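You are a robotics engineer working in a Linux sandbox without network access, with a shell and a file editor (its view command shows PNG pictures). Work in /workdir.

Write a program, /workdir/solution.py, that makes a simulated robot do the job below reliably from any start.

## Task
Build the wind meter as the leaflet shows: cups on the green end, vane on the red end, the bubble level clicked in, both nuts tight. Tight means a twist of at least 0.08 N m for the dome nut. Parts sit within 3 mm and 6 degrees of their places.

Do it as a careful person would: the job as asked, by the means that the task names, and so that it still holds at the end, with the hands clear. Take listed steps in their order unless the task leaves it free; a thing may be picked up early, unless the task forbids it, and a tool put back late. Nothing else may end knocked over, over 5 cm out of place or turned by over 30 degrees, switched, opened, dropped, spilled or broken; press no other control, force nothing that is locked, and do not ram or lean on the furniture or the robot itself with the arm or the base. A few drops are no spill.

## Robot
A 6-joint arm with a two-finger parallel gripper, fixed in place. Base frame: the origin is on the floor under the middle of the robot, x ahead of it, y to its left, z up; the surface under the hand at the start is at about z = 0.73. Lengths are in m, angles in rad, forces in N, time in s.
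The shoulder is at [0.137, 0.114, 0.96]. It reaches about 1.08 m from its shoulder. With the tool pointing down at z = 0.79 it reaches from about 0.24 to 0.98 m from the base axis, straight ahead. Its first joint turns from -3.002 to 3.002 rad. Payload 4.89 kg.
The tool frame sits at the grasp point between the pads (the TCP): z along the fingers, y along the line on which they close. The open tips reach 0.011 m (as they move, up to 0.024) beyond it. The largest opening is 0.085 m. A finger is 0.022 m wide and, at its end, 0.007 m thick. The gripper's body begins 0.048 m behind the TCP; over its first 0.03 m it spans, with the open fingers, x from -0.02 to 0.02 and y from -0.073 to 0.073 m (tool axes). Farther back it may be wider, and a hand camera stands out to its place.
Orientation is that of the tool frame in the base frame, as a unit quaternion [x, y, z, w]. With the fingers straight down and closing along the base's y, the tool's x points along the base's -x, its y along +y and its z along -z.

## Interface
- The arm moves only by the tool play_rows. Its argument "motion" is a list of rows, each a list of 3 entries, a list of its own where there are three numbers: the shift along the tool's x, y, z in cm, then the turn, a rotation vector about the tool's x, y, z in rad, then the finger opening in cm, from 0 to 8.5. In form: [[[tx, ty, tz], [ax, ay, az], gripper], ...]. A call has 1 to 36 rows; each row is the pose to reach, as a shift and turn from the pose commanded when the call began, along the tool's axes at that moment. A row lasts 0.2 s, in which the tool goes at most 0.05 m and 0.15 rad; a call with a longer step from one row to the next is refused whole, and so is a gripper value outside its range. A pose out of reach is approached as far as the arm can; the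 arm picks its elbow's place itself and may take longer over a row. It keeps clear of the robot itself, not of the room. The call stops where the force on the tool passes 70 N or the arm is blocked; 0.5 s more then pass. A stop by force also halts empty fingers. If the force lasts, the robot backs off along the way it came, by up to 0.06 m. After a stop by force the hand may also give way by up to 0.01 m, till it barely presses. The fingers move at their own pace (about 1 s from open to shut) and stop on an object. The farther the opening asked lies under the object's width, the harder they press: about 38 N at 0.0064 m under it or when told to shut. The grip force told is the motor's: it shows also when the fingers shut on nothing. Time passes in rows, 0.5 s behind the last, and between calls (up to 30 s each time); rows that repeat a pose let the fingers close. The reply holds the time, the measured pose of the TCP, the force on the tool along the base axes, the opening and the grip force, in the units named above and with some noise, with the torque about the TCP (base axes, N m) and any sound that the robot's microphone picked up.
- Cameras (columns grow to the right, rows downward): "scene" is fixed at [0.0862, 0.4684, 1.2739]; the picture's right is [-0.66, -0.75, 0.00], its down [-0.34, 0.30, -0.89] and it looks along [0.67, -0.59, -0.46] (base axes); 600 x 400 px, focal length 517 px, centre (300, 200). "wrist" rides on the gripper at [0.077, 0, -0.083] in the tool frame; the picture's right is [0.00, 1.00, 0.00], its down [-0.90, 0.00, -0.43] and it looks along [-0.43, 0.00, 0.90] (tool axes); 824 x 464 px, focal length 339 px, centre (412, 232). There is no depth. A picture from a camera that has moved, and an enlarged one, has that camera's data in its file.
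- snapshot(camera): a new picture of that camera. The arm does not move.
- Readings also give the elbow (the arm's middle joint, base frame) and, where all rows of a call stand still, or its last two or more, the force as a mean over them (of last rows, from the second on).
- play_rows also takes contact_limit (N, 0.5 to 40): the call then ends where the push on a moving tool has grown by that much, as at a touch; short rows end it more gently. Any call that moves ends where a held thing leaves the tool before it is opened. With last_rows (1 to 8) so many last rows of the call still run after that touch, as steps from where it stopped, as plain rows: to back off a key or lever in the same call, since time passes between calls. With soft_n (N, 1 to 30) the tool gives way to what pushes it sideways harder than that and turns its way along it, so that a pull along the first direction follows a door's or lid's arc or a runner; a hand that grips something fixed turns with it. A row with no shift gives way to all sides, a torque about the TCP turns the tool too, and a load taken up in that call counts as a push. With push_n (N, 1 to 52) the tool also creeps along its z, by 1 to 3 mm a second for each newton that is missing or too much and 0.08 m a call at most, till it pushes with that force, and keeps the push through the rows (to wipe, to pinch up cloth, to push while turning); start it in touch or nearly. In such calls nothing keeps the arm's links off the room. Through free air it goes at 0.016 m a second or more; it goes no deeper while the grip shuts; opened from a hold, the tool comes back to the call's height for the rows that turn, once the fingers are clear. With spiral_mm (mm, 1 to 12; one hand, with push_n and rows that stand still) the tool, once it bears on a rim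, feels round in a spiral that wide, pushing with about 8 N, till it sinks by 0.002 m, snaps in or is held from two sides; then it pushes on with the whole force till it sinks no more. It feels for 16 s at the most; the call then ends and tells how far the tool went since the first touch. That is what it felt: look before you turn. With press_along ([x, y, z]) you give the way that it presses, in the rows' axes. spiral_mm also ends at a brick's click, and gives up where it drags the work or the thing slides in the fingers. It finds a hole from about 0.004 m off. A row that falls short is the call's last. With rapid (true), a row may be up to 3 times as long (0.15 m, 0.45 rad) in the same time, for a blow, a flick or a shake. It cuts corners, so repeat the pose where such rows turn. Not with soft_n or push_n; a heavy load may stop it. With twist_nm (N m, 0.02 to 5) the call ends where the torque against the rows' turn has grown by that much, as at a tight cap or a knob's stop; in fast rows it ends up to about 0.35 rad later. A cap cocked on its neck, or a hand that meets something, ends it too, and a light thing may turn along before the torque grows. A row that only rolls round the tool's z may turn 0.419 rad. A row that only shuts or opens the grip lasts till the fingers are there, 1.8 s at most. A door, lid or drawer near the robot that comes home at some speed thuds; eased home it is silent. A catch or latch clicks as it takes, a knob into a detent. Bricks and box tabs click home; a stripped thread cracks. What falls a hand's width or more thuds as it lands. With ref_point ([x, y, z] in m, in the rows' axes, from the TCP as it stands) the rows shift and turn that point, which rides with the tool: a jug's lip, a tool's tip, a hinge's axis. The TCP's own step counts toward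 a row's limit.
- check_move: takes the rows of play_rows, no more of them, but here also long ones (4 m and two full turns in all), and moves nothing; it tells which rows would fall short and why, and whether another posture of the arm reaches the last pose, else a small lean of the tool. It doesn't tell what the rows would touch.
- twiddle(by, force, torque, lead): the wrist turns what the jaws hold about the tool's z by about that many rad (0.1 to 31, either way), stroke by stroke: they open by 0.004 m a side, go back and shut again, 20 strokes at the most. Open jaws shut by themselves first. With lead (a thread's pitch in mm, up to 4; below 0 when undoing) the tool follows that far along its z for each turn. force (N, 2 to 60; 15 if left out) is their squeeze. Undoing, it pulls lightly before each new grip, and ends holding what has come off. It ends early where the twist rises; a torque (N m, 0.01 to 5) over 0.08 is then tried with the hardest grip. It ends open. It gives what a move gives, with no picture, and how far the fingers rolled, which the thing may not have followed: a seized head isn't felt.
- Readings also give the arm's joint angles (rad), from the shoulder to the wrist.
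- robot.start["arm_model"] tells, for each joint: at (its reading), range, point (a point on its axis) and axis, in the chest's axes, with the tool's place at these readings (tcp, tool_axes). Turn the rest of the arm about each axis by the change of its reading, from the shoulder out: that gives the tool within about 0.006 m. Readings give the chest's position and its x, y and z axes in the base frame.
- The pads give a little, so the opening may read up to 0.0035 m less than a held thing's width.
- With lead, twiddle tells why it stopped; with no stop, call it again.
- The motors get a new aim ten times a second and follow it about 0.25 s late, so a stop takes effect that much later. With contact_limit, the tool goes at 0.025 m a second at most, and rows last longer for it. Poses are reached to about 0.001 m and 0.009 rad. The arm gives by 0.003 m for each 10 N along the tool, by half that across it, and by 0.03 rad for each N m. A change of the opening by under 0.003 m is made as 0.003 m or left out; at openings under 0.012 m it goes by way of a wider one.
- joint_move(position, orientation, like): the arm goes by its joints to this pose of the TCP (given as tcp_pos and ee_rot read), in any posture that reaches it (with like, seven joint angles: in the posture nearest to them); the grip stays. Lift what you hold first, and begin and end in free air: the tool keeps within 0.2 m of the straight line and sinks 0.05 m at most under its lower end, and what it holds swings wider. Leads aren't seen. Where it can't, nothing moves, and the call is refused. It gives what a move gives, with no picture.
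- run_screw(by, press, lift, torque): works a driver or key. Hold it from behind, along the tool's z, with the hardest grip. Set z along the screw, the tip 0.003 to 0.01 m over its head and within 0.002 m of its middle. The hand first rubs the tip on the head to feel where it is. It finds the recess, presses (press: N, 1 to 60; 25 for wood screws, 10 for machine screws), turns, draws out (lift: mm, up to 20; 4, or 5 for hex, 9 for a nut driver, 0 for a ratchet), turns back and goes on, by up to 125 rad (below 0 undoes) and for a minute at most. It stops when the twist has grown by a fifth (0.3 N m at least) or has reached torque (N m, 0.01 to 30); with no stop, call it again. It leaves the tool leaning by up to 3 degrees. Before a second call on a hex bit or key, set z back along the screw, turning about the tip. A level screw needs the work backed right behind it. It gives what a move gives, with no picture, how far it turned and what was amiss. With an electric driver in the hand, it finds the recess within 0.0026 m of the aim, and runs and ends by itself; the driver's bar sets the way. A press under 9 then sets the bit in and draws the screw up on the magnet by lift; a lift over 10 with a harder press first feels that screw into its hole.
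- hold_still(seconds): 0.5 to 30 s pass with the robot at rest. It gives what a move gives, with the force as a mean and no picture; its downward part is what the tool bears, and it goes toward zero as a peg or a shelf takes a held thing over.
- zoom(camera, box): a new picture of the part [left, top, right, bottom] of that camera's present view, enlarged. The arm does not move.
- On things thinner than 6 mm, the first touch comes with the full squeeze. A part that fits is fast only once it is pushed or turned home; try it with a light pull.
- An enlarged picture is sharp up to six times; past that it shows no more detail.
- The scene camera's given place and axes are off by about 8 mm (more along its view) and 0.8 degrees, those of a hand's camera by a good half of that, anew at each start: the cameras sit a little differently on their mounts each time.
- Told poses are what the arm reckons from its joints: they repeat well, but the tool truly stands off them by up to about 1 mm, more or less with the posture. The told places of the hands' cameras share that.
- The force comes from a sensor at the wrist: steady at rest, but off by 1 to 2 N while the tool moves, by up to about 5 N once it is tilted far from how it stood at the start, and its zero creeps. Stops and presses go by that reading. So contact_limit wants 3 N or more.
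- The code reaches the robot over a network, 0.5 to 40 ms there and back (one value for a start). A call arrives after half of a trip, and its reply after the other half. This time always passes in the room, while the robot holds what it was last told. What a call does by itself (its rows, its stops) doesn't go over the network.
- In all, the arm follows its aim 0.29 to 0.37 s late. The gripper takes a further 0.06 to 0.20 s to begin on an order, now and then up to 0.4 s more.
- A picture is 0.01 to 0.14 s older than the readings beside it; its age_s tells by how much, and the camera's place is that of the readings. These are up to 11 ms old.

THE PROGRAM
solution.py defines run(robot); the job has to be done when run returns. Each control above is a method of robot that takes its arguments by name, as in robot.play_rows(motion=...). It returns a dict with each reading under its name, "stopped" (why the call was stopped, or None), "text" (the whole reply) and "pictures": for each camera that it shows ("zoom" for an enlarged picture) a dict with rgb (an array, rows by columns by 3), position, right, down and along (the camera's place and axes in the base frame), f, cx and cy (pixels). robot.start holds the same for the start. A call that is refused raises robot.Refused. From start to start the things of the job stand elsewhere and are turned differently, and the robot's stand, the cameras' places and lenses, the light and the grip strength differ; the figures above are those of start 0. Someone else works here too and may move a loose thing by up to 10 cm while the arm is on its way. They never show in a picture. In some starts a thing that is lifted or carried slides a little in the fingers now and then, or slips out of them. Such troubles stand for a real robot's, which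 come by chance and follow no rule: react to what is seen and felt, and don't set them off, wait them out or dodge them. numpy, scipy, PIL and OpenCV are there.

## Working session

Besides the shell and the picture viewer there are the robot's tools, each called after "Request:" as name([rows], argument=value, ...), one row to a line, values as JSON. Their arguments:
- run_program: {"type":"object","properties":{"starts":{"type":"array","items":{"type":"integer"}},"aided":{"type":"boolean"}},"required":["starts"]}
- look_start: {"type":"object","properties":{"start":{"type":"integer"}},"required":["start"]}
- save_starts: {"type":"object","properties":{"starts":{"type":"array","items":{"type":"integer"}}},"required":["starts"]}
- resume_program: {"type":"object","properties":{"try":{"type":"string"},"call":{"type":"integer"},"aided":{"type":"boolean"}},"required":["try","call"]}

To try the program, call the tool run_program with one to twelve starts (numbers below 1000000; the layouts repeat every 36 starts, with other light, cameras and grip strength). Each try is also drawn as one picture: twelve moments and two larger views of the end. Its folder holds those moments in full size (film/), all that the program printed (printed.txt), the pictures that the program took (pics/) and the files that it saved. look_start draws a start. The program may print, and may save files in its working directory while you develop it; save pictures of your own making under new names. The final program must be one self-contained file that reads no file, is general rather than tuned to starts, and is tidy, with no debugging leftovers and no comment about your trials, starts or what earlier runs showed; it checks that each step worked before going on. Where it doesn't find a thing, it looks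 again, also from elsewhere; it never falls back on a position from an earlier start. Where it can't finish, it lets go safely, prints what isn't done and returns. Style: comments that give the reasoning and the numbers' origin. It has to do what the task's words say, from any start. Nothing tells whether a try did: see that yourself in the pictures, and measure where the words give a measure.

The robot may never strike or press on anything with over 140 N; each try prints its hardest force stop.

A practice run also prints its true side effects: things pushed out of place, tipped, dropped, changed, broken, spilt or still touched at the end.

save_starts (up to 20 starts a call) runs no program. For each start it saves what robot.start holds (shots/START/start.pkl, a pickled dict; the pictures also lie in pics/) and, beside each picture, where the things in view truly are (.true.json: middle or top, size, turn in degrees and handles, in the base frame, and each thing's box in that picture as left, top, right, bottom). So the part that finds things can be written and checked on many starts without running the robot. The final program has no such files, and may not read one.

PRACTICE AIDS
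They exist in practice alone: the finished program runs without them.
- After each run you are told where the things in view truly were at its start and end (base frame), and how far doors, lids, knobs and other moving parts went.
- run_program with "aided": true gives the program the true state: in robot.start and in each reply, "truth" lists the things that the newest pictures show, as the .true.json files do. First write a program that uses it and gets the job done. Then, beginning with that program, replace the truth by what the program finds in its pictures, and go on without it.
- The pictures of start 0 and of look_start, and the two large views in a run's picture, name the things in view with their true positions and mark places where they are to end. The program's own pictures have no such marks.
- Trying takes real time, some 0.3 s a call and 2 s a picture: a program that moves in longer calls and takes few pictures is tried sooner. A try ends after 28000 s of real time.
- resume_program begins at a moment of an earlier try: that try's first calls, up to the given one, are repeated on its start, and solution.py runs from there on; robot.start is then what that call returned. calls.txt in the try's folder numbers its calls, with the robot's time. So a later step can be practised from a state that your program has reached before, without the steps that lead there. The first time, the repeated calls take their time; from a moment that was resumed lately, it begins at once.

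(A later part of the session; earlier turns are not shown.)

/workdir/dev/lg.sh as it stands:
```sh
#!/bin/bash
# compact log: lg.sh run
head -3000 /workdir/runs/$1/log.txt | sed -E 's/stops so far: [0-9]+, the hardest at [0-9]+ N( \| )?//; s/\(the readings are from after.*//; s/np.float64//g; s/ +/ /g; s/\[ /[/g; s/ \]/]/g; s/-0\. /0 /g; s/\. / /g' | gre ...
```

```bash
cd /workdir/dev; for s in 0 3 6; do echo "=== $s"; ./lg.sh 022_start$s 120 | sed -n '/^## 7/,/^## 9/p' | grep -vE 'seen|grip|took|in hand' | head -75; done
```

```text
=== 0
## 7 press the green end's bearing on call 145 t 297.7 wall 383
Trouble: there is no room to put the ball bearing in its place
 again 10 of 10 [('dome nut', (0.45)), ('dome nut', (0.43))]
Trouble: there is no room to put the ball bearing in its place
 again 10 of 10 []
 [183 play_rows] stopped in row 10: CONTACT
 tip 0.98 [767.5 -10.2 873.9] moved [-0.21 -0.07 0.01]
 [202 play_rows] stopped in row 7: CONTACT
 push 0.9 [-0.77 0.05 3.24] [0.67 0.09] 0.0179
 push 0.7 [-1.81 0.67 8.72] [0.77 0.19] 0.0179
 push -0.2 [-0.57 1.39 10.74] [0.77 -0.11] 0.0179
 bearing 0.87 [0.5 -0.1 36.4 0 0 -0.]
 [213 play_rows] stopped in row 7: CONTACT
 tips touch 36.2 0.0103
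 push 36.1 [-0.68 -0.06 4.94] [0.24 0.34] 0.0103
 push 35.9 [-1.31 0.62 8.92] [0.34 0.54] 0.0103
 push 35.7 [-2.3 2.9 12.89] [0.64 0.34] 0.0103
 push 34.2 [-2.39 4.51 15.91] [0.84 0.04] 0.0106
 push 31.6 [-2.33 4.51 15.39] [0.74 -0.16] 0.0106
 push 29.6 [-1.92 4.78 15.61] [0.74 -0.26] 0.0106
 push 27.4 [-1.79 4.67 15.68] [0.64 -0.16] 0.0106
 push 24.9 [-1.79 4.81 16.1] [0.74 -0.56] 0.0106
 push 22.5 [-2.17 4.56 16.43] [0.94 -0.36] 0.0106
 push 19.6 [-1.96 4.43 15.82] [0.94 -0.56] 0.0106
 push 16.7 [-1.84 4.6 15.48] [1.04 -0.56] 0.0106
 push 14.4 [-1.37 4.68 15.49] [1.04 -0.46] 0.0106
 push 11.1 [-0.98 4.92 15.93] [1.24 -0.26] 0.0106
 push 9.1 [-1.14 4.97 15.42] [1.24 -0.66] 0.0106
 push 6.7 [-1.37 4.85 15.55] [1.44 -0.56] 0.0106
 push 4.1 [-0.5 4.17 15.02] [1.44 -0.46] 0.0106
 push 2.0 [-0.64 4.43 15.58] [1.74 -0.06] 0.0106
 push 0.5 [-0.57 5.41 17.18] [1.74 -0.76] 0.0106
 push -1.6 [-0.52 6.34 20.09] [1.64 -1.06] 0.0137
 push -0.6 [-0.42 8.62 23.89] [2.54 -1.16] 0.0091
 push -0.7 [-1.12 10.56 29.5] [2.74 -0.76] 0.0087
 [236 play_rows] stopped in row 5: the held thing left the tool; the commanded pose is now the measured one
 tip 0.98 [770.2 -11 873.9] moved [2.68 -0.81 0.01]
## 8 press the red end's bearing on call 239 t 491.2 wall 672
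 tip 0.97 [762.7 -240.9 851.2] moved [-5.18 -0.88 0.05]
 [255 play_rows] stopped in row 7: CONTACT
 push 1.2 [-0.34 0.2 4.81] [-0.01 -0.23] 0.0186
 push 0.6 [-0.88 -0.01 8.2] [0.19 -0.53] 0.0186
 push 0.0 [0.09 -1.53 11.3] [0.29 -0.83] 0.0186
 bearing 0.85 [0.4 -0.1 36.6 0 0 0.]
 [266 play_rows] stopped in row 6: CONTACT
 tips touch 36.7 0.0091
 push 36.6 [-0.15 -0.39 3.71] [0.08 0.02] 0.0091
 push 36.4 [-0.75 -0.47 8.86] [0.18 -0.28] 0.0091
 push 35.5 [-0.87 -2.65 12.02] [0.48 -1.18] 0.0091
 push 34.9 [-0.05 -4.43 15.12] [0.28 -1.08] 0.0091
 push 33.6 [-1.41 -5.56 17.03] [0.78 -0.98] 0.0095
 push 31.9 [-0.8 -6.45 18.87] [0.38 -0.98] 0.0095
 push 28.7 [-1.2 -5.85 17.97] [0.98 0.12] 0.0095
 push 26.4 [-0.5 -5.9 17.92] [0.78 0.02] 0.0095
 push 25.0 [0.02 -6.48 19.5] [0.88 -0.08] 0.0099
 push 22.5 [0.1 -7.11 19.37] [0.88 -0.68] 0.0099
 push 19.0 [-0.45 -7.2 18.89] [1.18 -0.28] 0.0099
 push 16.8 [-0.73 -7.35 18.8] [1.18 -0.38] 0.0099
 push 14.3 [-0.77 -7.85 19.43] [1.28 -0.38] 0.0099
 push 11.8 [0.41 -7.37 19.26] [1.08 0.12] 0.0099
 push 10.5 [-0.35 -7.87 19.82] [1.38 -0.08] 0.0099
 push 6.9 [-0.28 -7.11 18.84] [1.28 0.72] 0.0099
 push 5.1 [0 -7.42 19.82] [1.68 0.42] 0.0099
 push 2.5 [0.79 -7.5 19.04] [1.18 1.22] 0.0099
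 push 0.4 [0.16 -7.25 20.21] [1.58 0.62] 0.0099
 push -0.8 [0.89 -8.29 21.87] [1.38 0.72] 0.0103
 push -1.2 [-0.16 -10.25 26.38] [1.88 0.62] 0.0106
 push -0.7 [-0.39 -11.8 32.18] [1.98 1.02] 0.0084
 [291 play_rows] stopped in row 1: the held thing left the tool; the commanded pose is now the measured one
 tip 0.97 [764.3 -239.4 851.2] moved [1.59 1.48 0.02]
## 9 put the cup hub on call 294 t 564.4 wall 835
=== 3
## 7 press the green end's bearing on call 252 t 524.5 wall 642
 tip 0.79 [870.8 124 873.9] moved [0.08 -0.31 0.01]
 [269 play_rows] stopped in row 7: CONTACT
 push 1.4 [-1.03 0.1 4.69] [0.09 -0.27] 0.0188
 push 1.3 [-1.91 0.33 8.55] [0.09 -0.17] 0.0188
 push 1.1 [-2.76 1.42 11.91] [0.29 0.03] 0.0188
 bearing 0.91 [0.9 -0.3 36.2 0 0 0.]
 [280 play_rows] stopped in row 6: CONTACT
 tips touch 37.1 0.0097
 push 37.0 [-1.18 0.32 4.67] [0.52 -0.38] 0.0101
 push 36.9 [-1.94 0.35 8.36] [0.42 -0.28] 0.0101
 push 36.3 [-2.21 1.18 11.45] [0.72 0.42] 0.0101
 push 35.9 [-1.5 2.98 14.74] [0.62 0.42] 0.0101
 push 35.5 [-3.4 4.52 18.62] [0.82 0.12] 0.0104
 push 34.8 [-4.06 6.1 22.16] [1.12 -0.08] 0.0108
 push 32.4 [-4.8 6.48 22.9] [1.22 -0.28] 0.0108
 push 29.9 [-5.04 6.52 22.29] [1.72 -0.08] 0.0108
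 push 27.0 [-4.67 6.85 22.36] [1.62 -0.38] 0.0108
 push 25.3 [-4.3 7.32 23.23] [1.92 -0.18] 0.0108
 push 22.7 [-3.96 7.21 23.2] [1.82 -0.08] 0.0108
 push 19.9 [-2.66 7.55 22.4] [1.72 -0.28] 0.0108
 push 17.5 [-3.08 7.52 22.49] [1.82 -0.38] 0.0108
 push 15.1 [-2.93 7.79 22.68] [1.92 -0.38] 0.0108
 push 12.8 [-2.75 8.19 22.65] [1.82 -0.08] 0.0108
 push 10.2 [-2.78 8.25 22.71] [1.72 0.02] 0.0108
 push 6.8 [-2.24 7.49 21.38] [1.82 -0.88] 0.0068
 push 5.1 [-3.76 8.03 23.05] [1.72 -0.18] 0.0065
 push 2.7 [-3.62 8.82 23.97] [1.92 -0.78] 0.0065
 push 0.8 [-3.29 9.23 24.44] [1.82 -0.38] 0.0065
 push -0.3 [-4.03 10.29 26.81] [1.72 -0.08] 0.0068
 push -0.5 [-5.67 12.02 31.31] [1.82 -0.08] 0.0072
 push -0.6 [-7.12 13.7 35.18] [2.12 -0.28] 0.0076
 [306 play_rows] stopped in row 3: the held thing left the tool; the commanded pose is now the measured one
 tip 0.89 [871.6 124.3 873.9] moved [0.8 0.26 0.01]
## 8 press the red end's bearing on call 309 t 601.4 wall 742
 tip 0.81 [946.6 -93.5 851.4] moved [-2.8 -1.35 0.01]
 [325 play_rows] stopped in row 7: CONTACT
 push 1.4 [-0.71 0.46 4.61] [0.32 0.17] 0.0188
 push 1.0 [-1.26 0.55 7.32] [0.32 0.07] 0.0188
 push 0.6 [-0.66 -0.22 9.96] [0.62 -0.43] 0.0188
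 push -0.1 [0.2 -1.66 12.38] [0.32 -0.33] 0.0188
 bearing 0.95 [0 0.3 36.7 0 0 0.]
 [337 play_rows] stopped in row 6: CONTACT
 tips touch 36.8 0.0097
 push 36.9 [-1.37 0.16 3.8] [-0.29 -0.16] 0.0101
 push 36.8 [-1.32 0.44 7.45] [-0.19 -0.16] 0.0101
 push 36.6 [-0.91 -1.07 10.66] [-0.09 -0.16] 0.0101
 push 36.2 [-0.33 -2.57 13.44] [0.41 -0.46] 0.0101
 push 34.5 [0.17 -3.94 15.85] [0.71 -0.16] 0.0101
 push 32.3 [1.59 -3.74 16.34] [0.21 -0.36] 0.0104
 push 30.0 [0.62 -4.42 16.54] [0.31 -0.06] 0.0104
 push 27.6 [2.12 -3.82 16.35] [0.11 0.04] 0.0104
 push 26.2 [1.05 -5.16 17.28] [0.91 -0.26] 0.0104
 push 23.9 [2.33 -4.93 17.72] [0.21 -0.26] 0.0104
 push 20.7 [1.07 -5.14 17.26] [0.41 0.34] 0.0104
 push 18.1 [2.27 -4.79 17.19] [0.21 0.54] 0.0104
 push 15.6 [2.46 -5.01 17.25] [0.31 0.24] 0.0104
 push 12.8 [1.93 -5.52 17.19] [0.41 0.24] 0.0104
 push 11.2 [2.79 -5.56 17.34] [0.11 0.54] 0.0104
 push 8.1 [2.32 -5.68 17.27] [0.01 0.34] 0.0108
 push 5.6 [1.9 -5.48 17.17] [0.21 0.74] 0.0108
 push 3.4 [2.06 -5.17 17.96] [0.31 0.14] 0.0108
 push 0.1 [1.81 -5.11 17.24] [0.51 0.94] 0.0104
 push -0.3 [2.03 -5.8 18.92] [0.41 1.04] 0.0108
 push -2.2 [2.94 -6.86 22.99] [0.61 1.04] 0.0156
 [360 play_rows] stopped in row 1: the held thing left the tool; the commanded pose is now the measured one
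 push 1.4 [-2.5 -1.1 4.9] [0.61 1.64] 0.0055
 tip 0.88 [947.9 -91.5 851.4] moved [1.25 1.97 0.]
Trouble: the ball bearing is not home
 again 9 of 9 []
 bearing 0.78 [0 -1.1 1.3 0 0 0.]
 [381 play_rows] stopped in row 23: CONTACT
 tips touch 1.6 0.0101
 push 1.5 [-1.5 0.75 4.3] [0.01 -0.74] 0.0097
 push 1.3 [-2.05 0.72 7.56] [0.11 -0.84] 0.0097
=== 6
## 7 press the green end's bearing on call 178 t 376.9 wall 452
 tip 0.98 [408.3 607.3 874.2] moved [-0.01 0.04 0.01]
 [194 play_rows] stopped in row 7: CONTACT
 push 0.5 [-0.46 -0.83 4.28] [0.04 -0.35] 0.0185
 push -0.0 [-0.98 -0.85 8.83] [0.04 -0.15] 0.0185
 bearing 0.9 [0 0 35.7 0 0 0.]
 [206 play_rows] stopped in row 7: CONTACT
 tips touch 36.1 0.0092
 push 36.0 [-0.9 -1.09 5.51] [-0.09 -0.01] 0.0092
 push 35.7 [-1.52 -1.01 9.41] [-0.09 0.39] 0.0092
 push 35.1 [-2.8 0.46 12.88] [0.21 0.39] 0.0092
 push 33.4 [-3.35 1.13 14.7] [0.61 0.49] 0.0092
 push 30.5 [-2.84 2.54 14.4] [0.61 0.09] 0.0092
 push 27.7 [-3.73 1.64 14.14] [0.71 0.29] 0.0092
 push 25.9 [-3.84 1.35 14.81] [0.81 0.69] 0.0092
 push 23.2 [-3.28 2.27 15.29] [0.81 0.29] 0.0095
 push 20.7 [-3.05 2.91 14.97] [0.91 0.29] 0.0095
 push 17.8 [-3.05 2.72 14.42] [0.81 0.19] 0.0095
 push 15.2 [-3.04 2.59 14.29] [0.81 0.09] 0.0095
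 push 13.5 [-3.46 1.82 14.47] [1.01 0.39] 0.0092
 push 10.5 [-3.05 2.86 14.53] [1.01 0.19] 0.0095
 push 7.9 [-2.65 2.61 13.83] [1.11 0.09] 0.0095
 push 5.4 [-2.85 3.02 14.57] [1.21 0.19] 0.0095
 push 3.3 [-2.82 3.06 14.86] [1.11 0.19] 0.0095
 push 2.8 [-4.02 3.45 18.72] [0.91 0.49] 0.01
 push 2.3 [-6.66 3.86 22.99] [0.71 1.09] 0.0107
 push -0.6 [-7.61 5.43 23.63] [1.71 0.59] 0.012
 push -0.7 [-8.13 6.58 26.85] [1.91 0.59] 0.012
 push -0.9 [-9.63 7.17 30.7] [2.01 0.89] 0.012
 [229 play_rows] stopped in row 5: the held thing left the tool; the commanded pose is now the measured one
 tip 0.91 [409.8 607.9 874.2] moved [1.54 0.66 0.01]
## 8 press the red end's bearing on call 232 t 453.2 wall 566
 tip 0.98 [569.5 442.4 851.6] moved [-1.44 -2.47 0.04]
 [249 play_rows] stopped in row 7: CONTACT
 push 0.8 [-1.29 -0.63 5.39] [0.1 -0.03] 0.0187
 push 0.4 [-1.2 -1.08 9.2] [0.5 -0.03] 0.0187
 push -0.4 [0.48 -1.88 12.3] [0.8 0.17] 0.0187
 bearing 0.91 [0.1 0.1 36.7 0 0 0.]
 [262 play_rows] stopped in row 6: CONTACT
 tips touch 36.9 0.01
 push 36.8 [-0.27 -0.74 4.4] [-0.21 0.34] 0.01
 push 36.5 [-0.65 -1.6 9.88] [0.29 0.34] 0.01
 push 35.8 [0.94 -2.53 13.38] [0.79 0.34] 0.01
 push 35.2 [2.22 -4.39 16.68] [1.29 0.64] 0.0107
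 push 31.7 [3.32 -3.4 16.83] [0.69 1.04] 0.0107
 push 31.1 [3.92 -4.62 18.21] [1.69 0.54] 0.0112
 push 30.1 [5.96 -6.22 21.85] [2.49 0.54] 0.0115
 push 29.6 [7.71 -7.84 25.18] [2.49 0.54] 0.012
 push 28.3 [8.32 -9.61 27.42] [2.09 1.04] 0.012
 push 26.3 [9.28 -11.22 29.37] [2.39 0.74] 0.0125
 push 26.0 [10.78 -13.09 32.35] [2.59 0.84] 0.0127
 push 25.0 [12.83 -15.29 35.64] [3.09 0.64] 0.0132
 push 23.8 [14.41 -17.44 38.23] [3.89 0.34] 0.014
 push 23.2 [16.56 -18.47 40.77] [3.89 0.24] 0.0145
 push 22.1 [17.64 -21.59 43.25] [5.19 0.24] 0.0147
 push 21.2 [19.46 -23.16 46.03] [5.29 0.54] 0.0152
 push 20.4 [21.81 -24.34 48.72] [5.49 0.54] 0.0155
 push 19.3 [24.1 -25.12 50.35] [6.09 0.14] 0.016
 [282 play_rows] stopped in row 3: the force on the tool passed its limit at 74 N 
 push 20.8 [26.6 -28.77 53.39] [6.89 1.44] 0.004
 tip 0.99 [568.7 446.9 851.6] moved [-0.8 4.59 0.03]
Trouble: the ball bearing is not home
 again 9 of 9 []
 bearing 0.88 [1.6 -1.6 31.3 0 0 -0.]
 [306 play_rows] stopped in row 9: CONTACT
 tips touch 32.0 0.0105
 push 31.9 [-1.07 -0.27 4.44] [-0.7 -0.27] 0.0105
 push 31.2 [-0.95 -1.02 9.29] [-0.1 -0.07] 0.0105
 push 30.9 [0.13 -3.81 13.52] [0.7 0.23] 0.0105
 push 29.4 [2.44 -3.86 16.95] [0.4 0.73] 0.0132
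 push 29.5 [3.44 -5.14 18.84] [0.9 1.03] 0.0115
 push 28.9 [5.4 -6.77 22.57] [1.6 0.93] 0.012
 push 28.2 [7.41 -8.79 25.72] [2 0.53] 0.0125
 push 28.0 [9.27 -11.8 30.39] [2 1.03] 0.0127
 push 27.6 [11.01 -13.16 34.07] [2.3 1.13] 0.0132
```

```bash
cd /workdir/dev; for s in 0 3 6 8; do echo "=== $s"; ./lg.sh 022_start$s 140 | sed -n '/^## 2/,/^## 3/p' | grep -E 'push|took|snap|touch' | head -16; done; ls /workdir/runs; grep -l "push" /workdir/runs/0[01]*/log.txt /workdir/runs/0[01]*/printed.txt 2>/dev/null
```

```text
=== 0
 took 19.8 [-0.11 0.23 0.08] [-0.5 -0.4 -0.2 0.2 -0.3 0.1]
 push 4.5 [0.48 -0.53 -0.14] [0.33 -0.09] 0.0198
 push 2.2 [0.23 -0.16 1.5] [0.33 -0.09] 0.0198
 push 2.1 [-0.54 0.15 6.15] [0.43 -0.09] 0.0198
 push 2.0 [-1.57 0.51 10.42] [0.43 -0.09] 0.0198
 push 1.9 [-3.07 1.05 16.38] [0.53 -0.09] 0.0198
 push 1.8 [-4.26 1.47 20.71] [0.63 -0.19] 0.0198
 [59 play_rows] heard: snap
 push 0.4 [-5.42 2.71 24.51] [0.23 0.11] 0.0198
=== 3
 took 19.6 [-0.25 0.02 0.25] [0.1 0.1 -0.4 0.1 0 -0.1]
 push 3.9 [0.08 0.09 -0.15] [0.15 0.12] 0.0196
 push 2.0 [0.16 0.26 -0.12] [0.05 -0.08] 0.0196
 push 1.7 [-0.91 0.24 4.52] [0.05 -0.08] 0.0196
 push 1.7 [-2.04 0.38 8.59] [0.15 -0.18] 0.0196
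 push 1.6 [-3.07 0.54 12.28] [0.15 -0.18] 0.0196
 push 1.5 [-4.61 0.8 17.43] [0.15 -0.18] 0.0196
 push 1.6 [-5.51 0.82 21.07] [0.35 -0.08] 0.0196
 push 0.3 [-4.05 1.22 23.] [0.65 -0.18] 0.0196
 push -1.9 [-2.66 0.19 23.33] [0.75 -0.18] 0.0196
 push -2.3 [-3.94 0.35 26.88] [0.95 -0.18] 0.0196
 push -2.3 [-4.55 0.51 31.25] [0.95 -0.18] 0.0196
 took 19.6 [0.11 0.06 0.32] [0 -0.5 0.1 0.1 0 -0.1]
 push 4.2 [0.14 0.24 0.05] [-0.12 0.05] 0.0196
 push 2.0 [-0.15 0.19 1.45] [-0.02 -0.05] 0.0196
 push 1.9 [-0.85 0.29 5.62] [0.18 -0.05] 0.0196
=== 6
 took 12.7 [-0.37 0.4 -0.24] [0.3 0.5 -0.1 0 0 -0.2]
 took 19.5 [-0.45 -0.29 0.39] [0 -0.2 0.4 0.2 -0.1 0.2]
 push 4.3 [-0.58 -0.06 0.33] [-0.57 -0.01] 0.0195
 push 1.8 [-0.14 0.03 0.48] [-0.17 -0.11] 0.0195
 push 1.6 [-0.96 -0.27 5.92] [0.03 0.09] 0.0195
 push 1.7 [-1.74 -1.16 10.23] [0.53 0.19] 0.0195
 push 1.6 [-1.05 -2.6 14.42] [0.43 0.29] 0.0195
 [91 play_rows] heard: snap
 push 0.6 [-3.59 -2.86 19.27] [0.03 -0.11] 0.0195
=== 8
 took 19.5 [0.22 -0.61 0.01] [0.1 0.5 0.2 0.2 -0.1 -0.1]
 push 3.7 [-0.27 0.6 -0.03] [-0.1 0.46] 0.0195
 push 2.2 [0.12 0.4 1.53] [-0.2 0.26] 0.0195
 push 2.1 [-1.73 0.83 6.61] [-0.1 0.26] 0.0195
 push 1.9 [-2.16 0.76 11.76] [-0.1 0.26] 0.0195
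 push 1.9 [-3.47 1.02 15.86] [-0.1 0.26] 0.0195
 push 1.8 [-4.64 1.32 19.8] [-0.1 0.26] 0.0195
 [58 play_rows] heard: snap
 push 0.8 [-8.09 0.97 24.32] [-0.5 0.46] 0.0195
002_start0
003_start0
004_start0
005_start0
006_start0
007_start1
007_start12
007_start16
007_start3
007_start4
007_start5
007_start6
007_start7
007_start8
007_start9
008_start0
009_start0
010_start0
010_start16
011_start0
011_start16
012_start0
012_start8
013_start0
013_start8
014_start0
015_start0
016_start0
016_start17
017_start0
017_start17
017_start8
018_start0
019_start0
020_start8
021_start8
022_start0
022_start3
022_start6
022_start8
023_start8
/workdir/runs/015_start0/log.txt
/workdir/runs/016_start0/log.txt
/workdir/runs/016_start17/log.txt
/workdir/runs/017_start0/log.txt
/workdir/runs/017_start17/log.txt
/workdir/runs/017_start8/log.txt
/workdir/runs/018_start0/log.txt
```

```bash
cd /workdir; ls runs/023_start8 | grep -v -E '^t[0-9]|held_|state_' ; ls runs/023_start8/t0*.jpg | head -30; grep -n "tile" runs/023_start8/log.txt | head -14; ls *.png start0 start0/pics 2>/dev/null
```

```text
calls.txt
film
film.png
log.txt
pics
printed.txt
solution.py
runs/023_start8/t001_0.jpg
runs/023_start8/t001_1.jpg
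runs/023_start8/t002_0.jpg
runs/023_start8/t003_0.jpg
runs/023_start8/t004_0.jpg
runs/023_start8/t005_0.jpg
runs/023_start8/t006_0.jpg
runs/023_start8/t007_0.jpg
runs/023_start8/t008_0.jpg
runs/023_start8/t009_0.jpg
runs/023_start8/t010_0.jpg
runs/023_start8/t011_0.jpg
runs/023_start8/t012_0.jpg
runs/023_start8/t013_0.jpg
runs/023_start8/t014_0.jpg
runs/023_start8/t015_0.jpg
runs/023_start8/t016_0.jpg
runs/023_start8/t017_0.jpg
runs/023_start8/t018_0.jpg
runs/023_start8/t019_0.jpg
runs/023_start8/t020_0.jpg
runs/023_start8/t021_0.jpg
runs/023_start8/t022_0.jpg
runs/023_start8/t023_0.jpg
runs/023_start8/t024_0.jpg
runs/023_start8/t025_0.jpg
runs/023_start8/t026_0.jpg
runs/023_start8/t027_0.jpg
runs/023_start8/t028_0.jpg
runs/023_start8/t029_0.jpg
4:      tile 1 seen
8:      tile 2 gripped
10:      tile 3 tip
12:      tile 4 held 0.95
18:      tile 5 bearing
37:      tile 6 tip
39:      tile 7 bearing
59:      tile 8 tip
61:      tile 9 bearing
86:      tile 10 tip
88:      tile 11 bearing
91:      tile 12 tip
97:      tile 13 tip
101:      tile 14 tip
start0:
pics

start0/pics:
000_scene.json
000_scene.png
000_wrist.json
000_wrist.png
```

```bash
cd /workdir/dev; for r in 015_start0 016_start0 016_start17 017_start0 017_start17 017_start8 018_start0; do echo "=== $r"; ./lg.sh $r 110 | sed -n '/^## [78] /,/^## 9/p' | grep -E '^##|push|touch|bearing|Trouble' | head -34; done
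```

```text
=== 015_start0
=== 016_start0
=== 016_start17
=== 017_start0
## 7 call 296 t 509.3
 push 0.1 [-0.65 0.07 5.69] [0.54 0.07]
 push 0.0 [-1.54 0.52 9.9] [0.64 0.17]
 pushed [0.3 -0.6 0.1 -0.3 -0.2 0.1] [0.62 -0.41 0.16]
## 8 call 323 t 548.2
 push 0.6 [-0.37 0.37 5.69] [0.42 0.19]
 push 0.4 [-0.88 0.31 9.23] [0.62 -0.01]
 pushed [-0.9 0.3 0.6 0.2 -0.1 0.] [0.75 -0.23 0.18]
## 9 call 360 t 600.8
=== 017_start17
## 7 call 332 t 609.8
 push -0.3 [0.31 -0.23 3.71] [0.08 0.03]
 push -0.4 [-1.23 0 8.12] [0.18 0.03]
 pushed [0 -0.1 -0.2 -0.1 -0.1 -0.3] [3.29 -0.88 0.2]
## 8 call 361 t 652.4
 push -0.0 [-0.31 -0.27 4.82] [0.37 -0.33]
 push -0.2 [-0.61 -0.27 8.17] [0.57 -0.43]
 pushed [0.6 0.2 0 -0.2 0 -0.] [0.91 -0.6 -0.16]
## 9 call 391 t 695.0
=== 017_start8
## 7 call 310 t 524.5
## 7 call 324 t 546.8
 push 30.5 [-0.14 1.32 3.57] [-0.46 0.98]
 push 30.3 [-0.78 1.63 6.8] [-0.36 1.08]
 push 30.1 [0.04 3.37 8.69] [-0.36 0.98]
 push 30.1 [-0.49 3.61 10.62] [-0.36 0.98]
 push 30.1 [0.24 5.17 12.46] [-0.36 0.88]
 push 29.9 [-0.2 5.66 14.04] [-0.26 0.88]
 push 29.8 [0.04 5.87 14.3] [-0.16 0.88]
 push 29.6 [0.22 5.66 14.35] [-0.16 0.78]
 push 29.5 [-0.03 6.04 16.03] [-0.16 0.78]
 push 29.2 [-1.36 8.14 16.13] [-0.26 0.18]
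 push 29.2 [-1.04 8.19 16.1] [-0.16 0.08]
 push 29.1 [0.71 7.82 16.18] [-0.16 -0.02]
 push 29.0 [0.81 7.59 16.01] [-0.16 -0.02]
 push 29.0 [0.83 7.5 15.9] [-0.16 -0.12]
 push 28.9 [0.83 7.35 15.83] [-0.16 -0.12]
 push 28.9 [0.83 7.18 15.74] [-0.16 -0.22]
 push 28.8 [0.87 7.1 15.61] [-0.16 -0.22]
 push 28.7 [0.51 6.74 15.67] [-0.06 -0.22]
 push 28.7 [-0.12 5.95 16.] [-0.06 -0.22]
 push 28.8 [0.7 7.38 16.23] [-0.06 -0.02]
 push 28.7 [0.72 7.47 16.03] [-0.06 -0.12]
 push 28.7 [0.8 7.36 15.96] [-0.06 -0.12]
 push 28.6 [0.91 7.26 15.83] [0.04 -0.22]
 push 28.6 [1.01 7.14 15.71] [0.04 -0.22]
 push 28.5 [1.08 7.01 15.55] [0.04 -0.22]
 push 28.5 [1.16 6.93 15.52] [0.04 -0.32]
 push 28.4 [1.2 6.88 15.34] [0.14 -0.32]
 push 28.4 [1.24 6.76 15.3] [0.14 -0.32]
 push 28.3 [1.3 6.7 15.19] [0.14 -0.42]
 push 28.3 [1.33 6.58 15.06] [0.14 -0.42]
 push 28.3 [1.33 6.5 14.98] [0.14 -0.52]
 push 28.2 [1.35 6.38 14.97] [0.24 -0.62]
=== 018_start0
```

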